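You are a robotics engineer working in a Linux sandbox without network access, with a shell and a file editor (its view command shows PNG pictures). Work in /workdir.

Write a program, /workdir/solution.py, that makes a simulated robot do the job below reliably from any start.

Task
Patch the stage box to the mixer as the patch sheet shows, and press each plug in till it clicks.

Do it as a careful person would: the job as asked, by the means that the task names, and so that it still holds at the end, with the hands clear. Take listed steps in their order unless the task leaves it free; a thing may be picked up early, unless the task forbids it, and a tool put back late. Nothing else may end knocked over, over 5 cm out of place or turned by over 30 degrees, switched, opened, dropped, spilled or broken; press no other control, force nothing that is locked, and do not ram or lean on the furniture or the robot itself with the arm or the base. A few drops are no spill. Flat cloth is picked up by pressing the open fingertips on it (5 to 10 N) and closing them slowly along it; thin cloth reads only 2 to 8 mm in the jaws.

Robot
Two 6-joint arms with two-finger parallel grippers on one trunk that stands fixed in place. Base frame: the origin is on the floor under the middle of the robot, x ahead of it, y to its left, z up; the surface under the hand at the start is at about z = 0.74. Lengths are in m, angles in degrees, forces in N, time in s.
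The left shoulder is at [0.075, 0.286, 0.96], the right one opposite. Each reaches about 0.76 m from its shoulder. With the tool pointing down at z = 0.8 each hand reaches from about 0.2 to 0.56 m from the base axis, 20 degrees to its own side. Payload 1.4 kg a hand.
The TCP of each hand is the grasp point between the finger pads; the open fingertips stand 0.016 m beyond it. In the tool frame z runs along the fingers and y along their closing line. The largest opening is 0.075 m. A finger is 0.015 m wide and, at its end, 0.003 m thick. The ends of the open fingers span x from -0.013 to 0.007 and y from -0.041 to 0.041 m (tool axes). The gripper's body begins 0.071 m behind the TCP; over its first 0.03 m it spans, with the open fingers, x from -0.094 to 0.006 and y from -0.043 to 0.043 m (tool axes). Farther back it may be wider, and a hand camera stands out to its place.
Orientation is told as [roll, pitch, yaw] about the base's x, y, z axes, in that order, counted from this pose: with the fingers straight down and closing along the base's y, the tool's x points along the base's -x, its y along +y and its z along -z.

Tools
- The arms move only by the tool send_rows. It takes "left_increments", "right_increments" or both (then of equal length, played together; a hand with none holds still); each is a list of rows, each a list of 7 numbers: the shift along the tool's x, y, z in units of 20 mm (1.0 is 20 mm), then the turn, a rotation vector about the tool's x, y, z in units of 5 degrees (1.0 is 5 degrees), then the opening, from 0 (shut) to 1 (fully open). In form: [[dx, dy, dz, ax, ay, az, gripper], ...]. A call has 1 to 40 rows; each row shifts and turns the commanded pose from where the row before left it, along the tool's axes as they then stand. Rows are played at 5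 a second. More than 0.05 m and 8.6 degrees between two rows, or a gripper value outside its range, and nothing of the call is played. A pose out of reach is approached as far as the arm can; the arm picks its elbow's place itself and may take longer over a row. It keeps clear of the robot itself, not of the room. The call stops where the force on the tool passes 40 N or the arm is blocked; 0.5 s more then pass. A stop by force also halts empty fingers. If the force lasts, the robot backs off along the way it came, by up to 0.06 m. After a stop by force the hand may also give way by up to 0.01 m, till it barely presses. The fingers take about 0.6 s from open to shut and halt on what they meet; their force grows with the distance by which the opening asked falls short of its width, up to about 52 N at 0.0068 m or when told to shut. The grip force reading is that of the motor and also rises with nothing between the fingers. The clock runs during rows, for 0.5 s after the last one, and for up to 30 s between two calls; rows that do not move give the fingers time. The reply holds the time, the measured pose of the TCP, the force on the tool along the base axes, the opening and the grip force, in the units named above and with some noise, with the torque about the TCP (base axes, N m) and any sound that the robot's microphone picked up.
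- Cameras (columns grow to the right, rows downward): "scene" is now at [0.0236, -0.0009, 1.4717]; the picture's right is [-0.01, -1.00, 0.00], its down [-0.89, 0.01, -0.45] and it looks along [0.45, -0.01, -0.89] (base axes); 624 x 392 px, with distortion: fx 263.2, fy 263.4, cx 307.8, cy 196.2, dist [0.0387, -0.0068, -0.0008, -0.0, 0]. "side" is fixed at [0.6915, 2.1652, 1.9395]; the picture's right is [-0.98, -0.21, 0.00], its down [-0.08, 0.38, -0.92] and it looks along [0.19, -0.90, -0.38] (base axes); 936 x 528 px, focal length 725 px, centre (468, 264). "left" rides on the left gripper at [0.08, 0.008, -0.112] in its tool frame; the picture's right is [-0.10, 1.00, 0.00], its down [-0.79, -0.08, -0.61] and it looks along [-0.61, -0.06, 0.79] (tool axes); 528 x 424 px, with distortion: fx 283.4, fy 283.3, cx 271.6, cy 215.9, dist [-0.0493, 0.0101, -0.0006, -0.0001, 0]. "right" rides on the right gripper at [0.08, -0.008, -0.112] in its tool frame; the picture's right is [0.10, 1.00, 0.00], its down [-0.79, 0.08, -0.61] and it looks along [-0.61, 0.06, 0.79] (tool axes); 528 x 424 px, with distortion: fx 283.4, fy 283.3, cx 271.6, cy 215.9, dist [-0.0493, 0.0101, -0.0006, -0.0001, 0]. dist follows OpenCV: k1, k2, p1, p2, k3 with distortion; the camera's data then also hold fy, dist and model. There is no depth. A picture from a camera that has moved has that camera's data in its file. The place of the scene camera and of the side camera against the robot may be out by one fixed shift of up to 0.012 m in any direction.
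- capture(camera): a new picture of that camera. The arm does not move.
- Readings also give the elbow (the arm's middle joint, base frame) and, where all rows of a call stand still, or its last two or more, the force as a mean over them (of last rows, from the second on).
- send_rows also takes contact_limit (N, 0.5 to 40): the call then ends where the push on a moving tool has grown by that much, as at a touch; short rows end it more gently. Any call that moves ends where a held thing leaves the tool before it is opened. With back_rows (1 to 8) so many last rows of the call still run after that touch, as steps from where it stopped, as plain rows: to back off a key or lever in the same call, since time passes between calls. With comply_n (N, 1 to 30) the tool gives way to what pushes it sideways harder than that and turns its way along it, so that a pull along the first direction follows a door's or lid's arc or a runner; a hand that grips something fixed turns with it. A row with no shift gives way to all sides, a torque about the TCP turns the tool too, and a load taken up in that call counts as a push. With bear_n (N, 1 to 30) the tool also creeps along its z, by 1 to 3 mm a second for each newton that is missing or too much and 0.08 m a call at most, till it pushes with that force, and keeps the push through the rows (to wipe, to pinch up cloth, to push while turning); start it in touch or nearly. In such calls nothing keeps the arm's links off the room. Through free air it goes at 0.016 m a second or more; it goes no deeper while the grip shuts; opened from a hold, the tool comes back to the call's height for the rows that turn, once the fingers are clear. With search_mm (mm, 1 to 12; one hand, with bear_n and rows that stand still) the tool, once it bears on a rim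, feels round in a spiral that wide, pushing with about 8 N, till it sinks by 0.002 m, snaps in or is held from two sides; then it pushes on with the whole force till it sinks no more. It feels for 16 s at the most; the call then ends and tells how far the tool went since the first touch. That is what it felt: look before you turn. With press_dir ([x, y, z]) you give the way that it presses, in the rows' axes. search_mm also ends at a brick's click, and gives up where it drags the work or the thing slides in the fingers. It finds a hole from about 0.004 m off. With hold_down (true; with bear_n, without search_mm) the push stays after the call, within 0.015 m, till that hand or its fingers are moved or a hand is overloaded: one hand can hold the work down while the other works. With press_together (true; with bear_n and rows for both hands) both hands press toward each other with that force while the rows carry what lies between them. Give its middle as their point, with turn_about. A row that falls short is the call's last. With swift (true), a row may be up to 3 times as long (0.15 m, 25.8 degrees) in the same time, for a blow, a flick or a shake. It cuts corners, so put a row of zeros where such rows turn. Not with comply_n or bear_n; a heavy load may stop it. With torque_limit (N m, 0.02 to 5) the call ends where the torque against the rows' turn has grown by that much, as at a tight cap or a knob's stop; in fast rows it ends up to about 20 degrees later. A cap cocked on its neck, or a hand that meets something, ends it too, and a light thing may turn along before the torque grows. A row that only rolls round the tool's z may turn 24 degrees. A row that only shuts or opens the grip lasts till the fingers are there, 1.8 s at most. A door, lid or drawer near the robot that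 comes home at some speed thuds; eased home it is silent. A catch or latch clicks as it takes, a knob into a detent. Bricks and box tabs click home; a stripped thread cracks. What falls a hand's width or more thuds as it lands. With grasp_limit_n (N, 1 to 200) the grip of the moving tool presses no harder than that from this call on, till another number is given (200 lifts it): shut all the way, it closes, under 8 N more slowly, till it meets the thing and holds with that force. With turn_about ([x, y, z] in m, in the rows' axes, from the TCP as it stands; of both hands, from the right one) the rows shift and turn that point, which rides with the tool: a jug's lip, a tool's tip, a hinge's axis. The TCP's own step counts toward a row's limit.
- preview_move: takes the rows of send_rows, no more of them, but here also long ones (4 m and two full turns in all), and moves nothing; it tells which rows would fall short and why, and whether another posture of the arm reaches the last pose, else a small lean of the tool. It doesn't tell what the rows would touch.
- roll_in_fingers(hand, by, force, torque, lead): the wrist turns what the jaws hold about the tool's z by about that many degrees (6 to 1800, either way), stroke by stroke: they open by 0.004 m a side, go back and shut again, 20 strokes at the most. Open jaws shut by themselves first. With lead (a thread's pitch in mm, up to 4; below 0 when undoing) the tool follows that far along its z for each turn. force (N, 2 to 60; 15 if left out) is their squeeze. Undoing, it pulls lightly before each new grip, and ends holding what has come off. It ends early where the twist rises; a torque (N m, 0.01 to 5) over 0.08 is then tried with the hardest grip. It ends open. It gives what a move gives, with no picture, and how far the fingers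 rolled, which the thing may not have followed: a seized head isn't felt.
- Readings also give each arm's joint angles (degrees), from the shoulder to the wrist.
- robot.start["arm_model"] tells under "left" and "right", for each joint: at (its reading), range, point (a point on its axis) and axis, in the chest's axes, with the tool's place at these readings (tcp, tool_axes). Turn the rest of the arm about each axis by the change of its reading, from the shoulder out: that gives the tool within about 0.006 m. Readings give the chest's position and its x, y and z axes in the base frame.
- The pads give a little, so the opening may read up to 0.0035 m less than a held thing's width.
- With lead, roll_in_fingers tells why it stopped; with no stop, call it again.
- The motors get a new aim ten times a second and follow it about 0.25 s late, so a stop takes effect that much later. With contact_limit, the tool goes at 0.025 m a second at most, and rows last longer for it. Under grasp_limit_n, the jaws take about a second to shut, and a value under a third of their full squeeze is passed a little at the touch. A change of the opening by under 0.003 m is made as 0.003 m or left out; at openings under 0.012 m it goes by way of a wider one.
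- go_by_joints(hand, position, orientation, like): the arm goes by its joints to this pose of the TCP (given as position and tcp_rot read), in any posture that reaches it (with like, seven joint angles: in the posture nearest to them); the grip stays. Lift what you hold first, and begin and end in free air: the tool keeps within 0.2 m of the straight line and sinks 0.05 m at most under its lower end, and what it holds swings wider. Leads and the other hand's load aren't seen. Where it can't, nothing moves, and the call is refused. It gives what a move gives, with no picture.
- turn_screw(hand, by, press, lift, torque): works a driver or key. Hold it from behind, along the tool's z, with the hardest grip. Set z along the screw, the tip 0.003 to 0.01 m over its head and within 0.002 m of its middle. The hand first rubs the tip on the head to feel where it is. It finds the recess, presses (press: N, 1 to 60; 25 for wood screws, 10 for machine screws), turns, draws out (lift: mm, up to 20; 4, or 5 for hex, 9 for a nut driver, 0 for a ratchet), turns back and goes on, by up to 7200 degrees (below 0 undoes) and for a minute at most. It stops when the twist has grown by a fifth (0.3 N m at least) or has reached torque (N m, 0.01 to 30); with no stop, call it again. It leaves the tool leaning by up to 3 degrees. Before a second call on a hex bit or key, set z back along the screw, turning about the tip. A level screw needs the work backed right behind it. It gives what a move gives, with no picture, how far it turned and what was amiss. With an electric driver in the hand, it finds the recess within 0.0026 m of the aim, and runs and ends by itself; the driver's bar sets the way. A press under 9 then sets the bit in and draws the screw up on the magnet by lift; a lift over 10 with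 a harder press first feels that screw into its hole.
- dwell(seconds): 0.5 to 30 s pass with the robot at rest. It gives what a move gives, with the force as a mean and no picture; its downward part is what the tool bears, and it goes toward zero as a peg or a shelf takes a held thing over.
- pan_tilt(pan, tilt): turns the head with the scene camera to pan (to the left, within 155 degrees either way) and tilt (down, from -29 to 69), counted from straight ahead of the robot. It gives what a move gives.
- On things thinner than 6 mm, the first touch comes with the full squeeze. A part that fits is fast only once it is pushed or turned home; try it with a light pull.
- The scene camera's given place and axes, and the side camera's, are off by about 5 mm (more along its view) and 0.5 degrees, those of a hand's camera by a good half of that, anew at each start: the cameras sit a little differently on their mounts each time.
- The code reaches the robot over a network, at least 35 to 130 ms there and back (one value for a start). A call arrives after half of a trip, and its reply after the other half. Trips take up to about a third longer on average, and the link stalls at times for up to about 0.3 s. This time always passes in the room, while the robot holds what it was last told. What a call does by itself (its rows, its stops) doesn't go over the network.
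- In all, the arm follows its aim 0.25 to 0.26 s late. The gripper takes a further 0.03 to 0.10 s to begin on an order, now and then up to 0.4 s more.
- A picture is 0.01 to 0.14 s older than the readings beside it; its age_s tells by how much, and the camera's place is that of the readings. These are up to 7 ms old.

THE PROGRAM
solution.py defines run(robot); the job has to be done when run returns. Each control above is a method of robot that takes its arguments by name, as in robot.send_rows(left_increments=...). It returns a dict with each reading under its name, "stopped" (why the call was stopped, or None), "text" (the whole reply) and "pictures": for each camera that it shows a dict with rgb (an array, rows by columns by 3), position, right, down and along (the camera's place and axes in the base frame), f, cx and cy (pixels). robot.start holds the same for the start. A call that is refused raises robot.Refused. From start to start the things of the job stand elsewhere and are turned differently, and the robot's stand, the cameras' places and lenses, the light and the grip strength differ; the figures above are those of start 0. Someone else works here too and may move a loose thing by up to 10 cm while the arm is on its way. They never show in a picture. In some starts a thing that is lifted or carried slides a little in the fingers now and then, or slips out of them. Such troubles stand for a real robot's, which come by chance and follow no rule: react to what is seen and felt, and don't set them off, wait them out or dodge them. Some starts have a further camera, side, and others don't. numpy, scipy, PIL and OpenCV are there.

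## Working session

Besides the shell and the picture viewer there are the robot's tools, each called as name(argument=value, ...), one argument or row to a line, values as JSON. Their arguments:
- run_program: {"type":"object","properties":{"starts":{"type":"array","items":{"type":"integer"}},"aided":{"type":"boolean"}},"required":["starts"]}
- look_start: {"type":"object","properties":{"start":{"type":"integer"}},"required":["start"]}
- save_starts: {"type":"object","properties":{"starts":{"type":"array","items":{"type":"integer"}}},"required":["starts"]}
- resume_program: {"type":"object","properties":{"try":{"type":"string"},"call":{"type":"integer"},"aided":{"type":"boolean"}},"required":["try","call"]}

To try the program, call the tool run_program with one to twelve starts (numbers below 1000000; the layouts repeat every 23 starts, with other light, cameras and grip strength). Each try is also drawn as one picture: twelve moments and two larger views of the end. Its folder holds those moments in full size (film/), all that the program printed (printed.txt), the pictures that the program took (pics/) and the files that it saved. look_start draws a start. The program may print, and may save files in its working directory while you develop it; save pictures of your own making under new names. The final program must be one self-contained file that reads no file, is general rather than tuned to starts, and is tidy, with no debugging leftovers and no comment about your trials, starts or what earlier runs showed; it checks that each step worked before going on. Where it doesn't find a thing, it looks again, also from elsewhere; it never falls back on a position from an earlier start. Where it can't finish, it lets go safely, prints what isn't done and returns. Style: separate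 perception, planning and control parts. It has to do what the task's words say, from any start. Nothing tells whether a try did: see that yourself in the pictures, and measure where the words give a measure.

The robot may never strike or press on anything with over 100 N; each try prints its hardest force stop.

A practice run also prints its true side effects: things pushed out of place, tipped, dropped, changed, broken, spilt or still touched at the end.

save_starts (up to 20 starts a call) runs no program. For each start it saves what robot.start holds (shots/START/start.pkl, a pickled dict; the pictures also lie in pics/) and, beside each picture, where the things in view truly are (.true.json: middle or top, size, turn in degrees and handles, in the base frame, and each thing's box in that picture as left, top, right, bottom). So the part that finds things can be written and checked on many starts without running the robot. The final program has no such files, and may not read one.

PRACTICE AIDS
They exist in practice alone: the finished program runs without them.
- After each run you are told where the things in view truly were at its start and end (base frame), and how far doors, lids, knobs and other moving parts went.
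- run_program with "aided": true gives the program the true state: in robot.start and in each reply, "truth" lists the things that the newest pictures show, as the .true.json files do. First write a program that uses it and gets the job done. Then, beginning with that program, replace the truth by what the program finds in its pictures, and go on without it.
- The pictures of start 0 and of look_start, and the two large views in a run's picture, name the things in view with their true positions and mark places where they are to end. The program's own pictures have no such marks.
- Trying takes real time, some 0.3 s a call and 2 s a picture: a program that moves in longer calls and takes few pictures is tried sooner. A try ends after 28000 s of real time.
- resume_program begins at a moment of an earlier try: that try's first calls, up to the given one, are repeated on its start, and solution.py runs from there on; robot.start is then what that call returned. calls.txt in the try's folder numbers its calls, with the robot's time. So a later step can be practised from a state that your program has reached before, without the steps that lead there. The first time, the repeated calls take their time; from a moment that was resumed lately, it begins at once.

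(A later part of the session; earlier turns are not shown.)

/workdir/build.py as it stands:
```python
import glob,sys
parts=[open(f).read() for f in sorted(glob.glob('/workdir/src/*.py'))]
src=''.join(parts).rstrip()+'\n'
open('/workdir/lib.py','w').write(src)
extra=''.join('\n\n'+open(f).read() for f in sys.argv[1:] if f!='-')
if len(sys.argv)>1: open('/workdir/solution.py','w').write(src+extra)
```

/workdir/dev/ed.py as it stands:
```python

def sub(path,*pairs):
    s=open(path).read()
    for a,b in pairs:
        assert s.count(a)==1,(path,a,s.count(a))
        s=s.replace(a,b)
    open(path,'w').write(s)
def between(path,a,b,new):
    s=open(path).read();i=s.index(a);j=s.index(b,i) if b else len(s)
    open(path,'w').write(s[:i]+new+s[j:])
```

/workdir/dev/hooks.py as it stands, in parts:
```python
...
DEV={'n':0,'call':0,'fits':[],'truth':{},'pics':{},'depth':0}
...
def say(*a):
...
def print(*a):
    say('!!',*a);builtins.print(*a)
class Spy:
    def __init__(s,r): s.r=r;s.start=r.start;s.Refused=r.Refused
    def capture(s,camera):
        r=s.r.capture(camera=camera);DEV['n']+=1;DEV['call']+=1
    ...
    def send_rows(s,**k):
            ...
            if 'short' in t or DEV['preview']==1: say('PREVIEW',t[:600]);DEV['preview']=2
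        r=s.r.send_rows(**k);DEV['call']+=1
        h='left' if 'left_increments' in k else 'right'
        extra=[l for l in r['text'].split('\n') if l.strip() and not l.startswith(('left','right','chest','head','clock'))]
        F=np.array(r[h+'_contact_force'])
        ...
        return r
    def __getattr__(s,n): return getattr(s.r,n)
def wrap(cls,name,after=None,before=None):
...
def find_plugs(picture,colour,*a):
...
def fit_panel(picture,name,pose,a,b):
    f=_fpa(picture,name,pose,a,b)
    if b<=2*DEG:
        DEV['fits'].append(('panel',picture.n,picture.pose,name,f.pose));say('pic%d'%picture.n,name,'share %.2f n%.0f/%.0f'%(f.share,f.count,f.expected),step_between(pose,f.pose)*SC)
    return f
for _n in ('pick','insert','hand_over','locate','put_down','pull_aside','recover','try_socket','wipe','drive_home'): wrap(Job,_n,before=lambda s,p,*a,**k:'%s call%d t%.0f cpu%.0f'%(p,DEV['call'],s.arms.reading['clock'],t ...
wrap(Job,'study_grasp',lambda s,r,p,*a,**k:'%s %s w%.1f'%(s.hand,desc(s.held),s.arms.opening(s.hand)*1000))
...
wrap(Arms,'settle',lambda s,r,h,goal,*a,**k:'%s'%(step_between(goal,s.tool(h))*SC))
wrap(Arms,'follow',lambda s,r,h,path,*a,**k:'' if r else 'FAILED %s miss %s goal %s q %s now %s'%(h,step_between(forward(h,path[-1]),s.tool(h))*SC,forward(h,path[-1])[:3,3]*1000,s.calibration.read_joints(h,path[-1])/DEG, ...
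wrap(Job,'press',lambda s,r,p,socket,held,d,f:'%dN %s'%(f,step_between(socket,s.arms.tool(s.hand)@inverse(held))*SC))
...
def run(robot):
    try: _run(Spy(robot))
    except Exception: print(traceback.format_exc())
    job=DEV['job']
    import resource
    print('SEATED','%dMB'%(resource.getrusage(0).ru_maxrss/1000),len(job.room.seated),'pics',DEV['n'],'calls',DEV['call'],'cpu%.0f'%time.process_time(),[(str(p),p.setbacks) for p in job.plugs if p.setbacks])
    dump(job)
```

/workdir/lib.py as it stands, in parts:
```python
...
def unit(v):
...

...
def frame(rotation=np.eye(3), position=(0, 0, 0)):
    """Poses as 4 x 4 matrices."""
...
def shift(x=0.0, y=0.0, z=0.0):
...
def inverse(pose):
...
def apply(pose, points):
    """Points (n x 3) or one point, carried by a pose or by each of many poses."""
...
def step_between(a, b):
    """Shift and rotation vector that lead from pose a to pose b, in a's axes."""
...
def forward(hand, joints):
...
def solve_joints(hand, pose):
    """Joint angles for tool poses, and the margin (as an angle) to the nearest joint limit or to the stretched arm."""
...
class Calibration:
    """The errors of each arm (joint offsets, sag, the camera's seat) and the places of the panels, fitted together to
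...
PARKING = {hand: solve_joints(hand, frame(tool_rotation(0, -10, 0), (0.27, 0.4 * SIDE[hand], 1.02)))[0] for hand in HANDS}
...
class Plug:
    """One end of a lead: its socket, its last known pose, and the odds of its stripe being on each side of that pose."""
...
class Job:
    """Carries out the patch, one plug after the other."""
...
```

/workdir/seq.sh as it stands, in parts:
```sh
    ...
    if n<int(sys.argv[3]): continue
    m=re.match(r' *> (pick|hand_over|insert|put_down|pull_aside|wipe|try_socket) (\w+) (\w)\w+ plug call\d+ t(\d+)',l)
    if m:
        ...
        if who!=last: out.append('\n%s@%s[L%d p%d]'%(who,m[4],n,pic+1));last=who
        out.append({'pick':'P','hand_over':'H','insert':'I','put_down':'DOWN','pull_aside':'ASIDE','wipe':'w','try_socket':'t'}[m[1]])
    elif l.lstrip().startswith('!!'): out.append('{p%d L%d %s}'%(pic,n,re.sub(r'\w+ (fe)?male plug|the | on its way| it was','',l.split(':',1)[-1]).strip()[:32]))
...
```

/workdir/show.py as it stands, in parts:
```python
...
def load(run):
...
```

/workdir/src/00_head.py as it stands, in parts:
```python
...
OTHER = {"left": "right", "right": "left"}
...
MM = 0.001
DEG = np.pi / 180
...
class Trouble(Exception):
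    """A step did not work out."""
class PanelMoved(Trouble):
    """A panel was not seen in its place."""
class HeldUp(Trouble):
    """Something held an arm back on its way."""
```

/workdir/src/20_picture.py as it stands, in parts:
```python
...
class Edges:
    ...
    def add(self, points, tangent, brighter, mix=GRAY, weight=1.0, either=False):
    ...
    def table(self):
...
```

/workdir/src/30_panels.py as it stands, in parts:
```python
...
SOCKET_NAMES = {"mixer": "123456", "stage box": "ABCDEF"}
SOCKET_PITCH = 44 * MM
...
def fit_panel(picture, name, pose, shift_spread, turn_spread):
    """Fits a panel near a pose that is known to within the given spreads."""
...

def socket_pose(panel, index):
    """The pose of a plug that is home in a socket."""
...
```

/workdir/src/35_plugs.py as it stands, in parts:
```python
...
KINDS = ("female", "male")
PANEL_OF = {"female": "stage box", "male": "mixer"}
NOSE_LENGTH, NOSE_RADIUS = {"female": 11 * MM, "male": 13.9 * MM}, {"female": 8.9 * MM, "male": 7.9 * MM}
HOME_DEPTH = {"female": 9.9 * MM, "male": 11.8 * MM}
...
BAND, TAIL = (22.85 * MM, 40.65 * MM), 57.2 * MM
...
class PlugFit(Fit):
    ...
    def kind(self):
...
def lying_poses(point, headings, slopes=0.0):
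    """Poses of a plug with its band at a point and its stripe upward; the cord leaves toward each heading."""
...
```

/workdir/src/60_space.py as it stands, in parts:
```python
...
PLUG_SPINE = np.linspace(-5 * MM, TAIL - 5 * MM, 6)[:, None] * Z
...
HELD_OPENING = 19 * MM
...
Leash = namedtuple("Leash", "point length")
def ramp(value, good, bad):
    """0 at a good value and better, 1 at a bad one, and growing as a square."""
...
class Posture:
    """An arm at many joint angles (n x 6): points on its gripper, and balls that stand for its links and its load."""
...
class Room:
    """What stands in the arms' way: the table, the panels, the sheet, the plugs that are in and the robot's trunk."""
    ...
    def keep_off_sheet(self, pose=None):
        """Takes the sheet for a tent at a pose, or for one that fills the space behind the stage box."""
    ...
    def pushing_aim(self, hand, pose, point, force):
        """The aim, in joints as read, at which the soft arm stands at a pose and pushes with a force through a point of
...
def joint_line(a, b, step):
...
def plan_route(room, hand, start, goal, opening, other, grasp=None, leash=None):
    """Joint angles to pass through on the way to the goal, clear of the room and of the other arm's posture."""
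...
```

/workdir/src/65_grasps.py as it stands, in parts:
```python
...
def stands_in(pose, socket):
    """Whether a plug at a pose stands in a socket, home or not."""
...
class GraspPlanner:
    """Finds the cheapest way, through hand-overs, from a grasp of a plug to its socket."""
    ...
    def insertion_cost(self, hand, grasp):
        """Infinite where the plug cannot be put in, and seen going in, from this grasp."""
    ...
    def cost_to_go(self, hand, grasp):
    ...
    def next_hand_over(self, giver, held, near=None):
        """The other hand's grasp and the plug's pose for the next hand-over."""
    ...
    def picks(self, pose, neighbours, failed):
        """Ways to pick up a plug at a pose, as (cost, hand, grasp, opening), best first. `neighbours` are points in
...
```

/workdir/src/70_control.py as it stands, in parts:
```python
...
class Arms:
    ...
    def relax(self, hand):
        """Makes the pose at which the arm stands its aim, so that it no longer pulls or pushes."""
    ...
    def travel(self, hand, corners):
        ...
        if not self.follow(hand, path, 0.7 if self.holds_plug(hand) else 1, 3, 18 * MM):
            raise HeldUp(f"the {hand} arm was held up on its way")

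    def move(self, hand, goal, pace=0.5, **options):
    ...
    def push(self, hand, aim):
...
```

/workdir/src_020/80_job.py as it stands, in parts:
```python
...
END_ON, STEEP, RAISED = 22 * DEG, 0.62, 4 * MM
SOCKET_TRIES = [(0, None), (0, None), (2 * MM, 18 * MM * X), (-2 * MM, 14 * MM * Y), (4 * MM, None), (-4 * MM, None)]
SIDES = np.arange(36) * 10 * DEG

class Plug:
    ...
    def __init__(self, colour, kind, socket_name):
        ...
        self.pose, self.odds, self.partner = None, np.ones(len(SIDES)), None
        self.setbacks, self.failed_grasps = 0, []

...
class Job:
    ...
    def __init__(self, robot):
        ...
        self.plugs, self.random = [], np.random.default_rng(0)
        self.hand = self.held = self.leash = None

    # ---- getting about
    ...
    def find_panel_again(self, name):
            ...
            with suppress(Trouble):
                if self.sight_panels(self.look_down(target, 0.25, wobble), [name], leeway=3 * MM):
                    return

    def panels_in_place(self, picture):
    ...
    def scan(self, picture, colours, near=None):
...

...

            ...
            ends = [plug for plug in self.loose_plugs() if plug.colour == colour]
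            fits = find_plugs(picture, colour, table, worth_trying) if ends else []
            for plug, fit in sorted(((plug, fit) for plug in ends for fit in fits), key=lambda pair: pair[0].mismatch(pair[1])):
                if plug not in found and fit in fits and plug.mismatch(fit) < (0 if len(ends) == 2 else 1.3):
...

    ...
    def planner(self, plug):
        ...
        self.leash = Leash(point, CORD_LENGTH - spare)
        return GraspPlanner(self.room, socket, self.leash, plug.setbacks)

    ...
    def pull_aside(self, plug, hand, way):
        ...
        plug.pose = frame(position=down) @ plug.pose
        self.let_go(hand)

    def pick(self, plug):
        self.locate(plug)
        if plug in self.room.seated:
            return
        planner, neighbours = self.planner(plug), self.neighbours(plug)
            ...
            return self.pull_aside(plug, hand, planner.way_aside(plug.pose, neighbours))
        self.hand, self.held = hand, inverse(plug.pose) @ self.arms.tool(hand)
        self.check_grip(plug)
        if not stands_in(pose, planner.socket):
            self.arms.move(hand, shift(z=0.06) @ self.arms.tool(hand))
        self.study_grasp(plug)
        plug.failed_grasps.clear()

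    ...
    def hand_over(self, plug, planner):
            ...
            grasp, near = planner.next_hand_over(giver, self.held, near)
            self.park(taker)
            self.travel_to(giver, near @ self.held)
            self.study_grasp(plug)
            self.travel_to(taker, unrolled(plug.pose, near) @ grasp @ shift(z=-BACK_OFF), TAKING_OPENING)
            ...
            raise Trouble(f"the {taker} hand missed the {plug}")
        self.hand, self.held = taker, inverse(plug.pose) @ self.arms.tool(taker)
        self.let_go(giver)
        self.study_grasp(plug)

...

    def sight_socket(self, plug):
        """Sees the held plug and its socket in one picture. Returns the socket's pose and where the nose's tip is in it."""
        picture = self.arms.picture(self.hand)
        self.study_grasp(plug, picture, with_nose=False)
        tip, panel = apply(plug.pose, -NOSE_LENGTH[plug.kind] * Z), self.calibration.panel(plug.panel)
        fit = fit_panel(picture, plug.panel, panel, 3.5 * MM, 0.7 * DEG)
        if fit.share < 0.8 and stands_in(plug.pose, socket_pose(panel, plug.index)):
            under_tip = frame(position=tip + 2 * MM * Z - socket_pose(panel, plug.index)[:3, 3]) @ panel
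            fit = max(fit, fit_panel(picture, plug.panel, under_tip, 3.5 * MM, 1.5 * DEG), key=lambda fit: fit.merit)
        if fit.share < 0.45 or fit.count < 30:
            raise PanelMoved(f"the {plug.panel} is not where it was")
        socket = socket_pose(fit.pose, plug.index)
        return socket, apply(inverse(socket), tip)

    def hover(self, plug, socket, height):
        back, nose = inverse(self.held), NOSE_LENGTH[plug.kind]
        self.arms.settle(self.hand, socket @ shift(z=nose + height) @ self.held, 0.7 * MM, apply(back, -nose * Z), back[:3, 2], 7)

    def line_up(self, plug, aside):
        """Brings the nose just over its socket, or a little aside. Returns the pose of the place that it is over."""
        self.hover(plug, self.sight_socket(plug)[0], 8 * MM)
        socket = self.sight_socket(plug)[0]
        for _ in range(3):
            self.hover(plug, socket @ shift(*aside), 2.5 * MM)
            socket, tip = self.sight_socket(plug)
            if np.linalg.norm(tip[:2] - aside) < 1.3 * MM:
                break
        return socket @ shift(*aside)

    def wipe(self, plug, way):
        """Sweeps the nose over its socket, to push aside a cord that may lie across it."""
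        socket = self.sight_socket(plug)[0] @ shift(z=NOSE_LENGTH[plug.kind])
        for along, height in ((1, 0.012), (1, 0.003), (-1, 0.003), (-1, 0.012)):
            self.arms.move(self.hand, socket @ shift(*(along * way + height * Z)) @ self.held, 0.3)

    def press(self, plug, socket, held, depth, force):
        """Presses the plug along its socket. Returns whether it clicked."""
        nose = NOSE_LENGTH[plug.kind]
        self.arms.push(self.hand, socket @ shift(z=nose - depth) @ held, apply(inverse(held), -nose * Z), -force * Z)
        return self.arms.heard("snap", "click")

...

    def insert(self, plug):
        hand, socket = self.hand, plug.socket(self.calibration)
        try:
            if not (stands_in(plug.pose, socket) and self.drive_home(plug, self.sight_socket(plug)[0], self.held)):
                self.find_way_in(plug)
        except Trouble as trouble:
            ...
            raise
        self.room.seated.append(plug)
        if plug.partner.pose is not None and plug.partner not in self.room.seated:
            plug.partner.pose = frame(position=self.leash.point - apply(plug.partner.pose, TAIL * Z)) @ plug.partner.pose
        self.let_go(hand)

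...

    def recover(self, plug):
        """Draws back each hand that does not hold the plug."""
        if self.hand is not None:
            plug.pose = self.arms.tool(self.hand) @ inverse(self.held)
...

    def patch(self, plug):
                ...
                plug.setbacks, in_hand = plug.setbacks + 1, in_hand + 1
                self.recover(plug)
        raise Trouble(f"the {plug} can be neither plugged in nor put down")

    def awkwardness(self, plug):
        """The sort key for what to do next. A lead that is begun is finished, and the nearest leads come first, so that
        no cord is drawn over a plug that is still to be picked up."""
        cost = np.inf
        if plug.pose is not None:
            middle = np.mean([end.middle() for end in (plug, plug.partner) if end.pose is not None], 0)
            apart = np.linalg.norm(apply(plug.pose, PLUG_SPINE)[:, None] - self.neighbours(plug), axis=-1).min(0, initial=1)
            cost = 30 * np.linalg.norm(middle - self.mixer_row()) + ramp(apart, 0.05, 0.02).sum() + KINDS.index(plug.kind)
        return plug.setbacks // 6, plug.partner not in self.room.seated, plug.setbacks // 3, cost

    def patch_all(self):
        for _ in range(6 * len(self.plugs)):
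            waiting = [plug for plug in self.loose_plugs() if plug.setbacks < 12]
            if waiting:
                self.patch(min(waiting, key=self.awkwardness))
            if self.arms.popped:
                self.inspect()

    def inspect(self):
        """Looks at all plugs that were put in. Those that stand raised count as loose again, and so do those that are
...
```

```bash
cd /workdir && python3 - <<'EOF'
import sys;sys.path.insert(0,'dev')
from ed import *
J='src/80_job.py'
sub('src/30_panels.py',('''def socket_pose(panel, index):''','''def off_by_a_socket(picture, name, fit):
    """Whether the panel fits the picture better one socket farther along."""
    return any(fit_panel(picture, name, fit.pose @ shift(y=k * SOCKET_PITCH), 2 * MM, 0.7 * DEG).merit > fit.merit + 12 for k in (-1, 1))


def socket_pose(panel, index):'''))
sub(J,('''SOCKET_TRIES = [(0, None), (0, None), (2 * MM, 18 * MM * X), (-2 * MM, 14 * MM * Y), (4 * MM, None), (-4 * MM, None)]
''','''SOCKET_TRIES = [(0, None), (0, 14 * MM * Y), (1.5 * MM, -14 * MM * Y), (-1.5 * MM, 17 * MM * X), (3 * MM, -18 * MM * X),
                (-3 * MM, None)]
'''),
('self.setbacks, self.failed_grasps = 0, []','self.setbacks, self.hold_ups, self.failed_grasps, self.failed_meetings = 0, 0, [], []'),
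('''        self.hand = self.held = self.leash = None
''','''        self.hand = self.held = self.leash = self.picked_at = None
        self.panel_fits, self.checked_panels = [], set()
'''),
('''[name], leeway=3 * MM):
                    return
''','''[name], leeway=3 * MM):
                    return self.checked_panels.add(name)
'''),
('''            fits = find_plugs(picture, colour, table, worth_trying) if ends else []
''','''            least_score = 2.3 if any(end.setbacks for end in ends) else 2.8
            fits = find_plugs(picture, colour, table, worth_trying, least_score) if ends else []
'''),
('self.leash, plug.setbacks)','self.leash, plug.setbacks, plug.failed_meetings)'),
('''    def pick(self, plug):
''','''    def stretch(self, plug, way, **options):
        """Shifts the held plug as far along a way as a seated other end lets it. Returns whether it got there."""
        tool, shares = self.arms.tool(self.hand), np.linspace(1, 0, 21)
        tails = apply(tool @ inverse(self.held), TAIL * Z) + shares[:, None] * way
        free = (np.linalg.norm(tails - self.leash.point, axis=1) < self.leash.length) | (plug.partner not in self.room.seated)
        return self.arms.move(self.hand, frame(position=(shares * free).max() * way) @ tool, stride=2, **options)

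    def tug(self, plug):
        """Draws the held plug outward, harder than usual, to free a cord that is caught under a panel's edge."""
        mixer = self.calibration.panel("mixer")
        now, picked = apply(inverse(mixer), np.array([self.arms.tool(self.hand)[:3, 3], self.picked_at]))
        goal = np.array([picked[0] - 0.05, np.sign(picked[1]) * max(0.3, abs(picked[1]) + 0.05), max(now[2], 0.01)])
        self.stretch(plug, mixer[:3, :3] @ (goal - now), leeway=0.06)

    def free_cord(self, plug):
        """Lifts the held plug's cord off what it has caught on, or failing that tugs at it."""
        plug.hold_ups += 1
        toward_catch = 0.06 * unit(self.arms.lags[self.hand]) * (1, 1, 0)
        self.park(OTHER[self.hand])
        rise = self.calibration.table() + 0.33 - self.arms.tool(self.hand)[2, 3]
        if plug.hold_ups % 2:
            self.stretch(plug, toward_catch + rise * Z, leeway=0.025)
        else:
            self.tug(plug)

    def pick(self, plug):
'''),
('''        self.hand, self.held = hand, inverse(plug.pose) @ self.arms.tool(hand)
        self.check_grip(plug)
        if not stands_in(pose, planner.socket):
            self.arms.move(hand, shift(z=0.06) @ self.arms.tool(hand))
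''','''        self.hand, self.held, self.picked_at = hand, inverse(plug.pose) @ self.arms.tool(hand), plug.middle()
        self.check_grip(plug)
        if not stands_in(pose, planner.socket) and not self.arms.move(hand, shift(z=0.06) @ self.arms.tool(hand)):
            self.tug(plug)
'''),
('''            self.park(taker)
            self.travel_to(giver, near @ self.held)
''','''            plug.failed_meetings = planner.failed_meetings + [near]
            self.park(taker)
            self.travel_to(giver, near @ self.held)
'''),
('''        self.hand, self.held = taker, inverse(plug.pose) @ self.arms.tool(taker)
''','''        self.hand, self.held = taker, inverse(plug.pose) @ self.arms.tool(taker)
        plug.failed_meetings.pop()
'''))
between(J,'    def sight_socket(self','    def insert(self','''    def sight_socket(self, plug):
        """Sees the held plug and its socket in one picture. Returns the socket's pose and where the nose's tip is in it.
        While cords hide the panel for a few pictures, its last good fit stands in."""
        picture = self.arms.picture(self.hand)
        self.study_grasp(plug, picture, with_nose=False)
        tip, panel = apply(plug.pose, -NOSE_LENGTH[plug.kind] * Z), self.calibration.panel(plug.panel)
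        fit = fit_panel(picture, plug.panel, panel, 3.5 * MM, 0.7 * DEG)
        if fit.share < 0.8 and stands_in(plug.pose, socket_pose(panel, plug.index)):
            under_tip = frame(position=tip + 2 * MM * Z - socket_pose(panel, plug.index)[:3, 3]) @ panel
            fit = max(fit, fit_panel(picture, plug.panel, under_tip, 3.5 * MM, 1.5 * DEG), key=lambda fit: fit.merit)
        self.panel_fits.append(fit)
        least = 0.3 if plug.panel in self.checked_panels else 0.45
        good = [fit for fit in self.panel_fits[-5:] if fit.share > least and fit.count > 25]
        if not good or len(self.panel_fits) == 1 and off_by_a_socket(picture, plug.panel, fit):
            raise PanelMoved(f"the {plug.panel} is not where it was")
        socket = socket_pose(good[-1].pose, plug.index)
        return socket, apply(inverse(socket), tip)

    def hover(self, plug, socket, height):
        back, nose = inverse(self.held), NOSE_LENGTH[plug.kind]
        self.arms.settle(self.hand, socket @ shift(z=nose + height) @ self.held, 0.7 * MM, apply(back, -nose * Z), back[:3, 2], 7)

    def line_up(self, plug, aside, detour):
        """Brings the nose just over its socket, or a little aside. By a detour it comes in low, to push away a cord that
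        lies there. Returns the pose of the place that it is over."""
        self.hover(plug, self.sight_socket(plug)[0], 8 * MM)
        socket = self.sight_socket(plug)[0]
        for height in () if detour is None else (8 * MM, 2 * MM):
            self.arms.move(self.hand, socket @ shift(*detour) @ shift(z=NOSE_LENGTH[plug.kind] + height) @ self.held, 0.3)
        for _ in range(3):
            self.hover(plug, socket @ shift(*aside), 2.3 * MM)
            socket, tip = self.sight_socket(plug)
            if np.linalg.norm(tip[:2] - aside) < 1.3 * MM:
                break
        return socket @ shift(*aside)

    def press(self, plug, socket, held, depth, force):
        """Presses the plug along its socket. Returns whether the hand has stayed over it, as far as the arm's give allows."""
        nose = NOSE_LENGTH[plug.kind]
        pose, tip = socket @ shift(z=nose - depth) @ held, apply(inverse(held), -nose * Z)
        self.arms.push(self.hand, self.room.pushing_aim(self.hand, pose, tip, -force * Z)[0])
        astray = step_between(socket, self.arms.tool(self.hand) @ inverse(held))
        return np.linalg.norm(astray[:2]) < (5 + 0.35 * force) * MM and np.linalg.norm(astray[3:]) < (6 + 0.15 * force) * DEG

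    def drive_home(self, plug, socket, held):
        """Presses ever harder on a plug whose nose has entered, till it clicks. Returns whether it is home."""
        nose = NOSE_LENGTH[plug.kind]
        for _ in range(3):
            for force in range(10, 41, 4):
                if self.arms.clicked or not self.press(plug, socket, held, nose, force):
                    break
            self.arms.relax(self.hand)
            self.press(plug, socket, held, nose, 0)
            if self.arms.clicked:
                return True
            (socket, tip), held = self.sight_socket(plug), self.held
            if force > 30 and tip[2] < 2 * MM - HOME_DEPTH[plug.kind]:
                return True
            if tip[2] > -4 * MM:
                break
        return False

    def try_socket(self, plug, aside, detour):
        """Feels with light presses whether the nose enters, and if so drives it home. Returns whether it is home."""
        socket = self.line_up(plug, aside, detour)
        nose, held, depths = NOSE_LENGTH[plug.kind], self.held, []
        self.arms.move(self.hand, socket @ shift(z=nose - 1.5 * MM) @ held, 0.1)
        for force in (3, 8):
            self.press(plug, socket, held, 2 * MM, force)
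            depths += [] if self.arms.clicked else [-self.sight_socket(plug)[1][2]]
        if self.arms.clicked or depths[1] > np.clip(depths[0] + 0.8 * MM, 0.5 * MM, 2.5 * MM):
            if self.drive_home(plug, socket, held):
                return True
        self.press(plug, socket, held, 0, 0)
        self.arms.move(self.hand, socket @ shift(z=nose + 0.01) @ held, 0.3)
        return False

    def find_way_in(self, plug):
        self.park(OTHER[self.hand])
        self.travel_to(self.hand, plug.socket(self.calibration) @ shift(z=NOSE_LENGTH[plug.kind] + 0.02) @ self.held)
        if not any(self.try_socket(plug, aside * unit(self.held[:2, 2]), detour) for aside, detour in SOCKET_TRIES):
            raise Trouble(f"the {plug} does not go in")

''')
sub(J,('''        hand, socket = self.hand, plug.socket(self.calibration)
        try:
''','''        hand, socket = self.hand, plug.socket(self.calibration)
        self.arms.clicked, self.panel_fits = False, []
        try:
'''),
('''        self.room.seated.append(plug)
        if plug.partner.pose''','''        self.room.seated.append(plug)
        self.checked_panels.clear()
        if plug.partner.pose'''),
('''    def recover(self, plug):
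        """Draws back each hand that does not hold the plug."""
''','''    def recover(self, plug, trouble):
        """Draws back each hand that does not hold the plug, and frees the plug's cord if that has caught."""
'''),
('''                    self.let_go(hand)

    def patch(self''','''                    self.let_go(hand)
        if isinstance(trouble, HeldUp) and trouble.hand == self.hand:
            with suppress(Trouble):
                self.free_cord(plug)

    def patch(self'''),('self.recover(plug)','self.recover(plug, trouble)'))
between(J,'    def awkwardness(self','    def patch_all','''    def awkwardness(self, plug):
        """The sort key for what to do next. A lead that is begun is finished. No cord is to be drawn over plugs that are
        still to be picked up, and no mixer plug is to stand before a stage box socket that is still to be filled. The
        stage box end goes in second where the cord allows, so that the slack falls behind the box."""
        urgency = plug.setbacks // 6, plug.partner not in self.room.seated, plug.setbacks // 3
        if plug.pose is None or plug.partner.pose is None:
            return *urgency, np.inf
        others = [other for other in self.loose_plugs() if other.colour != plug.colour]
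        way = (plug.middle() + plug.partner.middle()) / 2 - self.mixer_row()
        in_the_way = {other.colour for other in others
                      if other.pose is not None and 0 < (other.middle() - self.mixer_row())[1] * way[1] < way[1] ** 2}
        column = (plug if plug.kind == "male" else plug.partner).index
        screened = sum(1 + (0 < column < 5) for other in others if other.kind == "female" and other.index == column)
        trailed = self.trailed(plug.partner, apply(plug.socket(self.calibration), (TAIL + 0.03) * Z))
        drag = np.linalg.norm(trailed - apply(plug.partner.pose, TAIL * Z))
        apart = np.linalg.norm(apply(plug.pose, PLUG_SPINE)[:, None] - self.neighbours(plug), axis=-1).min(0, initial=1)
        return *urgency, len(in_the_way), screened, 20 * drag + 0.3 * ramp(apart, 0.05, 0.02).sum() + (plug.kind == "female")

''')
sub('src/00_head.py',('''    """Something held an arm back on its way."""
''','''    """Something held an arm back on its way."""

    def __init__(self, hand):
        super().__init__(f"the {hand} arm was held up on its way")
        self.hand = hand
'''))
sub('src/70_control.py',('raise HeldUp(f"the {hand} arm was held up on its way")','raise HeldUp(hand)'))
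H='dev/hooks.py'
sub(H,('''    say('!!',*a);builtins.print(*a)
''','''    say('!!',*a)
    if ' plug: ' not in str(a[0]) or 'Traceback' in str(a[0]): builtins.print(*a)
class TimeUp(BaseException): pass
'''),
('''        r=s.r.send_rows(**k);DEV['call']+=1
''','''        r=s.r.send_rows(**k);DEV['call']+=1
        if r['clock']>CAP: raise TimeUp()
'''),('''    def __getattr__(s,n)''','''    def go_by_joints(s,**k):
        DEV['call']+=1
        try: r=s.r.go_by_joints(**k)
        except Exception as e: say('RELAX REFUSED',e);raise
        extra=[l for l in r['text'].split('\\n') if l.strip() and not l.startswith(('left','right','chest','head','clock'))]
        d=(np.array(r[k['hand']+'_position'])-k['position'])*1000
        if any('heard' in l for l in extra) or r['stopped'] or abs(d).max()>12: say('RELAX',d,r['stopped'],extra)
        return r
    def __getattr__(s,n)'''),
("SC=np","CAP=2100\nSC=np"),
("'try_socket','wipe','drive_home'","'try_socket','tug','free_cord','drive_home'"),
("""lambda s,r,h,path,*a,**k:'' if r else 'FAILED %s miss""","""lambda s,r,h,path,*a,**k:('lag %s F %s'%(s.lags[h]*1000,s.force(h)) if np.linalg.norm(s.lags[h])>0.008 else '') if r else 'FAILED lag '+str(s.lags[h]*1000)+' %s miss"""),
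("    except Exception: print(traceback.format_exc())","    except TimeUp: print('TIME UP')\n    except Exception: print(traceback.format_exc())"),
("""print('SEATED','%dMB'%(resource.getrusage(0).ru_maxrss/1000),len(job.room.seated),'pics',DEV['n'],'calls',DEV['call'],'cpu%.0f'%time.process_time(),[(str(p),p.setbacks) for p in job.plugs if p.setbacks])""",
"""print('SEATED',len(job.room.seated),*['%s%s%d'%(p.colour[0],p.kind[0].upper(),p.setbacks) for p in job.plugs if p.setbacks])"""),
("    if b<=2*DEG:","    if b<=2*DEG and a>2.5*MM:"))
sub('seq.sh',('pull_aside|wipe|try_socket','pull_aside|wipe|tug|free_cord|try_socket'),("'wipe':'w',","'wipe':'w','tug':'TUG','free_cord':'FREE',"))
EOF
python3 build.py; cat t43.py | head -50
```

```text
from t18 import *
for order in ('bgoyr','bgyor','gbroy','boygr','byogr'):
  print(order)
  for s in (0,1,3,8,14,16,19,7):
    TT,cal,room=scene(s);txt='%2d '%s
    for c in order:
        col=[k for k in SH if k[0]==c][0];ends=[Plug(col,k,SOCKET_NAMES[PANEL_OF[k]][SH[col][i]]) for i,k in enumerate(KINDS)];ends[0].partner,ends[1].partner=ends[::-1]
        P=GraspPlanner(room,ends[0].socket(cal),np.zeros(3),0)
        o=sorted(((P.insertion_cost(h,g),h[0],desc(g)[2:]) for h in HANDS for g in REAR_GRASPS))
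        txt+=' | %s %.1f %s %-9s n%d'%(c,*o[0],sum(x[0]<3 for x in o))
        room.seated+=ends
    print(txt)
```

```bash
cd /workdir && cat t18.py
```

```text
from lib import *
import pickle,time,json,glob,sys
np.set_printoptions(precision=2,suppress=True,linewidth=200)
print(len(gripper_points('left',19)),sum(len(s.planes) for s in gripper_solids('left',19)))
def desc(g):
    z=g[:3,2];b=np.arccos(-z[2])/DEG*(1 if g[2,0]<0 else -1);return '%s b%.0f f%.0f'%('R' if holds_rear(g) else 'N',b,np.arctan2(z[1],z[0])/DEG)
def rpy(T): return Rotation.from_matrix(T[:3,:3]@np.diag([-1.,1,-1])).as_euler('xyz',degrees=True).round()
SH={'red':(0,2),'blue':(1,0),'yellow':(2,5),'green':(4,1),'orange':(5,4)}
def scene(s):
    TT={}
    for f in glob.glob(f'shots/{s}/pics/*.true.json'):
        j=json.load(open(f));j=j['things'] if isinstance(j,dict) else j
        for t in j: TT[t['name']]=t
    m=TT['six channel mixer'];yaw=(m['yaw']+90)*DEG;cal=Calibration();c=np.array(m['centre'])
    cal.places=np.array([[c[0]+.065,c[1]+.065*yaw,.792,yaw],[c[0]+.185,c[1],.792,0]]);cal.place_of={'mixer':0,'stage box':1}
    room=Room(cal);room.sheet=Solid(apply(cal.panel('stage box'),np.array([(x+.3*z,y,z) for x in(.075,.3) for y in(-.25,.25) for z in(-.05,.28)])))
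    return TT,cal,room
if __name__=='__main__':
  for s in map(int,sys.argv[1:]):
    TT,cal,room=scene(s);print('start',s,cal.places[0])
    for col in SH:
      for ki,k in enumerate(KINDS):
        t0=time.time();c=np.array(TT[f'{col} {k} plug']['centre']);o=np.array(TT[f'{col} {KINDS[1-ki]} plug']['centre']);d=(c-o)*np.sign(c[1]-o[1])
        T=lying_poses(c,np.arctan2(-d[0],d[1]))@shift(z=.009)
        so=socket_pose(cal.panel(PANEL_OF[k]),SH[col][ki]);leash=o+[.03,0,0] if ki==0 else apply(socket_pose(cal.panel('stage box'),SH[col][0]),TAIL*Z)
        P=GraspPlanner(room,so,leash,ki==1,0);ops=P.picks(T,np.zeros((0,3)));t1=time.time()
        if not ops: print(col,k,c,'NONE');continue
        cost,h,g,op=ops[0];txt='%s %s %s %.1f %s %s'%(col,k[0],c[:2],cost,h,desc(g))
        for _ in range(3):
            if P.insertion_cost(h,g)<3: break
            g2,M=P.next_hand_over(h,g);txt+=' -> %s@%s %s %s gap%.0f'%(desc(g2),M[:3,3],rpy(M@g),rpy(M@g2),grasps_gap(h,g,g2[None])[0]*1000);h,g=OTHER[h],g2
        print(txt,'ins %.1f'%P.insertion_cost(h,g),'%.1fs %.1fs'%(t1-t0,time.time()-t1))
```

```bash
cd /workdir && cat > t47.py <<'EOF'
"""offline dry run of the planner: order, grasps, routes"""
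from t18 import *
from multiprocessing import Pool
def one(s):
    TT,cal,room=scene(s);J=Job.__new__(Job);J.calibration,J.room,J.plugs=cal,room,[]
    for col in SH:
        ends=[Plug(col,k,SOCKET_NAMES[PANEL_OF[k]][SH[col][i]]) for i,k in enumerate(KINDS)];ends[0].partner,ends[1].partner=ends[::-1];J.plugs+=ends
        for e in ends:
            if str(e) not in TT or str(e.partner) not in TT: return '%d missing'%s
            c,o=np.array(TT[str(e)]['centre']),np.array(TT[str(e.partner)]['centre']);d=(c-o)*np.sign(c[1]-o[1]);e.pose=lying_poses(c,np.arctan2(-d[0],d[1]))@shift(z=.009)
    txt='%2d x%.2f'%(s,cal.places[0][0]);t0=time.process_time()
    while J.loose_plugs():
        p=min(J.loose_plugs(),key=J.awkwardness);P=J.planner(p);ops=P.picks(p.pose,J.neighbours(p),[]);txt+=' |%s%s'%(p.colour[0],p.kind[0].upper())
        try:
            cost,h,g,op=ops[0];M=None;n=0
            while P.insertion_cost(h,g)>=max(3.5,P.cost_to_go(h,g)+.5):
                g,M=P.next_hand_over(h,g);h=OTHER[h];n+=1
            txt+=' %.1f H%d %s%s %.1f'%(cost,n,h[0],desc(g)[3:5],P.insertion_cost(h,g))
            goal=P.socket@shift(z=.033)@g;a=solve_joints(h,M@g)[0]
            r=plan_route(room,h,a,solve_joints(h,goal)[0],HELD_OPENING,Posture(OTHER[h],PARKING[OTHER[h]],.03),g,J.leash)
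            path=np.vstack([joint_line(x,y,DEG) for x,y in zip([a]+r,r)]);nose=apply(inverse(P.socket)@forward(h,path)@inverse(g),-.012*Z)
            txt+=' v%d/%.0f'%(len(r)-1,100*np.hypot(*nose[nose[:,2]<.09,:2].T).max())
        except (Trouble,IndexError) as e: txt+=' !!'+str(e)[:12]
        room.seated.append(p)
        if p.partner not in room.seated: p.partner.pose=frame(position=J.leash.point-apply(p.partner.pose,TAIL*Z))@p.partner.pose
    return txt+' %.0fs'%(time.process_time()-t0)
if __name__=='__main__':
    for t in Pool(4).map(one,list(map(int,sys.argv[1:]))): print(t)
EOF
nproc; OMP_NUM_THREADS=1 python3 t47.py 0 1 3 7 8 14 16 19
```

```text
2
278 56
 0 x0.39 |bM 2.3 H1 r19 0.0 v1/15 |bF 2.1 H1 r45 0.5 v1/1 |gM 3.7 H2 r32 0.5 v1/2 |gF 3.3 H2 r45 0.0 v1/1 |oM 2.5 H1 r19 0.0 v1/10 |oF 2.6 H1 r45 0.6 v2/1 |yF 5.7 H2 l45 2.7 v1/2 |yM 3.2 H1 r19 0.2 v1/1 |rM 3.6 H1 l32 0.4 v2/1 |rF 2.7 H1 l32 0.9 v1/1 38s
 1 x0.49 |bM 1.6 H1 r32 0.0 v1/18 |bF 2.1 H1 r45 0.6 v1/1 |gM 3.4 H2 r45 0.4 v1/2 |gF 2.9 H2 r45 0.0 v1/1 |oM 1.5 H1 r32 0.0 v1/9 |oF 2.2 H1 r45 0.6 v1/1 |yF 2.8 H1 r32 1.1 v2/1 |yM 1.9 H1 r45 0.4 v1/1 |rM 3.7 H2 r32 0.3 v1/4 |rF 3.9 H1 l45 2.3 v1/1 36s
 3 x0.46 |bM 1.8 H1 r32 0.0 v1/12 |bF 2.2 H1 r45 0.6 v1/1 |gM 1.9 H1 l32 0.3 v1/9 |gF 2.9 H2 r32 0.0 v2/1 |oM 1.5 H1 r32 0.0 v1/9 |oF 2.2 H1 r32 0.4 v1/1 |yF 3.2 H1 r32 1.4 v2/1 |yM 1.9 H1 r32 0.3 v1/1 |rM 3.4 H2 r32 0.3 v1/3 |rF 3.1 H1 l32 1.1 v1/1 35s
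 7 x0.45 |bM 2.5 H1 r32 0.0 v1/16 |bF 2.1 H1 r32 0.6 v1/1 |gM 3.5 H2 r32 0.3 v1/2 |gF 2.9 H2 r45 0.0 v1/1 |oM 1.5 H1 r32 0.0 v1/10 |oF 2.2 H1 r45 0.6 v1/1 |yF 5.0 H1 r19 1.6 v2/1 |yM 1.9 H1 r32 0.3 v1/1 |rM 3.7 H2 r32 0.3 v1/2 |rF 3.0 H1 l45 1.5 v1/1 37s
 8 x0.34 |bM 3.2 H2 r19 0.2 v1/29 |bF 3.6 H2 l32 0.7 v1/1 |gM 3.6 H2 r19 0.2 v2/0 |gF 3.0 H2 r32 0.0 v2/1 |oM 2.1 H1 r19 0.0 v1/10 |oF 2.9 H1 r45 0.6 v2/1 |yF 3.0 H1 r19 0.8 v2/0 |yM 2.2 H1 r19 0.3 v1/1 |rM 3.8 H2 r19 0.2 v1/5 |rF 2.8 H1 l19 0.8 v1/1 31s
14 x0.44 |bM 2.0 H1 r45 0.3 v0/12 |bF 2.7 H1 r45 0.8 v1/1 |gM 1.9 H1 l32 0.3 v1/13 |gF 2.3 H1 l45 0.7 v1/1 |oM 1.5 H1 r32 0.0 v1/9 |oF 2.1 H1 r45 0.6 v1/1 |yF 3.4 H1 r45 1.6 v3/3 |yM 1.8 H1 r32 0.3 v1/1 |rM 3.0 H1 l19 0.2 v1/7 |rF 2.8 H1 l32 0.9 v1/1 27s
16 x0.34 |bM 3.4 H2 l19 0.0 v1/13 |bF 2.7 H1 r32 0.7 v1/1 |gM 2.7 H1 l19 0.2 v1/10 |gF 2.2 H1 l45 0.0 v1/3 |oM 4.0 H2 l19 0.3 v1/7 |oF 3.7 H2 l32 0.8 v1/1 |yF 3.3 H1 r32 0.9 v2/0 |yM 2.9 H1 r19 0.3 v1/1 |rM 3.7 H1 l19 0.2 v1/5 |rF 3.1 H1 l19 0.7 v1/1 31s
19 x0.49 |gM 3.0 H2 r45 0.0 v1/4 |gF 2.9 H2 r45 0.0 v1/0 |rM 3.6 H2 r32 0.3 v1/3 |rF 2.8 H1 l45 1.3 v1/1 |bM 1.8 H1 r32 0.3 v2/0 |bF 3.6 H1 r45 2.0 v1/1 |oM 1.5 H1 r32 0.0 v1/8 |oF 2.2 H1 r32 0.4 v1/1 |yF 4.0 H1 r32 1.4 v2/1 |yM 1.9 H1 r45 0.4 v1/1 29s
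```

```bash
cd /workdir && python3 - <<'EOF'
import sys;sys.path.insert(0,'dev')
from ed import *
sub('src/80_job.py',('''        way = (plug.middle() + plug.partner.middle()) / 2 - self.mixer_row()
        in_the_way = {other.colour for other in others
                      if other.pose is not None and 0 < (other.middle() - self.mixer_row())[1] * way[1] < way[1] ** 2}
''','''        in_the_way = {other.colour for other in others if 0 < self.off_mixer(other) * self.off_mixer(plug) < self.off_mixer(plug) ** 2}
'''),('''    def awkwardness(self''','''    def off_mixer(self, plug):
        """How far to the left of the mixer's middle a plug's lead lies, as far as that is known."""
        ends = [end.middle() for end in (plug, plug.partner) if end.pose is not None and end not in self.room.seated]
        return apply(inverse(self.calibration.panel("mixer")), np.mean(ends, 0))[1] if ends else 0

    def awkwardness(self'''))
EOF
python3 build.py; cat > t48.py <<'EOF'
from show import *
from t18 import desc
L,pic,d=load('020_start30')
P=[f for f in L['fits'] if f[0]=='plug' and f[1]==31 and f[3]=='blue'][-1][5]
cal=Calibration();cal.__dict__.update(L['cal']);cal.place_of={'mixer':0,'stage box':1};room=Room(cal);room.keep_off_sheet()
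M=cal.panel('mixer');print(apply(inverse(M)@P,PLUG_SPINE[[0,-1]])*1000)
for dy in (0,-0.002,0.003,0.008):
    Q=frame(position=M[:3,1]*dy)@P
    G=GraspPlanner(room,socket_pose(M,0),Leash(apply(socket_pose(cal.panel('stage box'),1),TAIL*Z),.33),0,[])
    print(dy,['%.1f %s z%.0f %s o%.0f'%(c,h,apply(g,8*MM*Z)[2]*1000,desc(g),o*1000) for c,h,g,o in G.picks(Q,np.zeros((0,3)),[])[:3]])
EOF
python3 t48.py; python3 t47.py 19 | cut -c1-200
```

```text
278 56
[[-58.11 153.46 -44.3 ]
 [ -0.98 150.79 -43.23]]
0 ['8.3 left z-1 N b105 f-10 o24', '8.4 right z-1 N b105 f-10 o24', '10.6 left z6 N b114 f-10 o24']
-0.002 ['12.9 left z65 R b110 f-10 o11', '12.9 right z65 R b110 f-10 o11', '14.2 left z65 R b110 f-22 o11']
0.003 ['4.1 left z-1 N b105 f-10 o24', '4.1 right z-1 N b105 f-10 o24', '6.0 left z8 N b102 f-10 o24']
0.008 ['3.9 left z6 N b114 f-10 o29', '4.0 right z6 N b114 f-10 o29', '4.0 left z8 N b102 f-10 o29']
278 56
19 x0.49 |gM 3.0 H2 r45 0.0 v1/4 |gF 2.9 H2 r45 0.0 v1/0 |oM 1.5 H1 r32 0.0 v1/11 |oF 2.2 H1 r32 0.4 v1/1 |bM 1.8 H1 r32 0.3 v2/0 |bF 3.3 H1 r45 1.7 v1/1 |yF 3.6 H1 r32 0.9 v2/1 |yM 1.9 H1 r45 0.4 v1/
```

```bash
cd /workdir && python3 build.py dev/hooks.py && python3 -c "import solution"
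```

```text
(no output)
```

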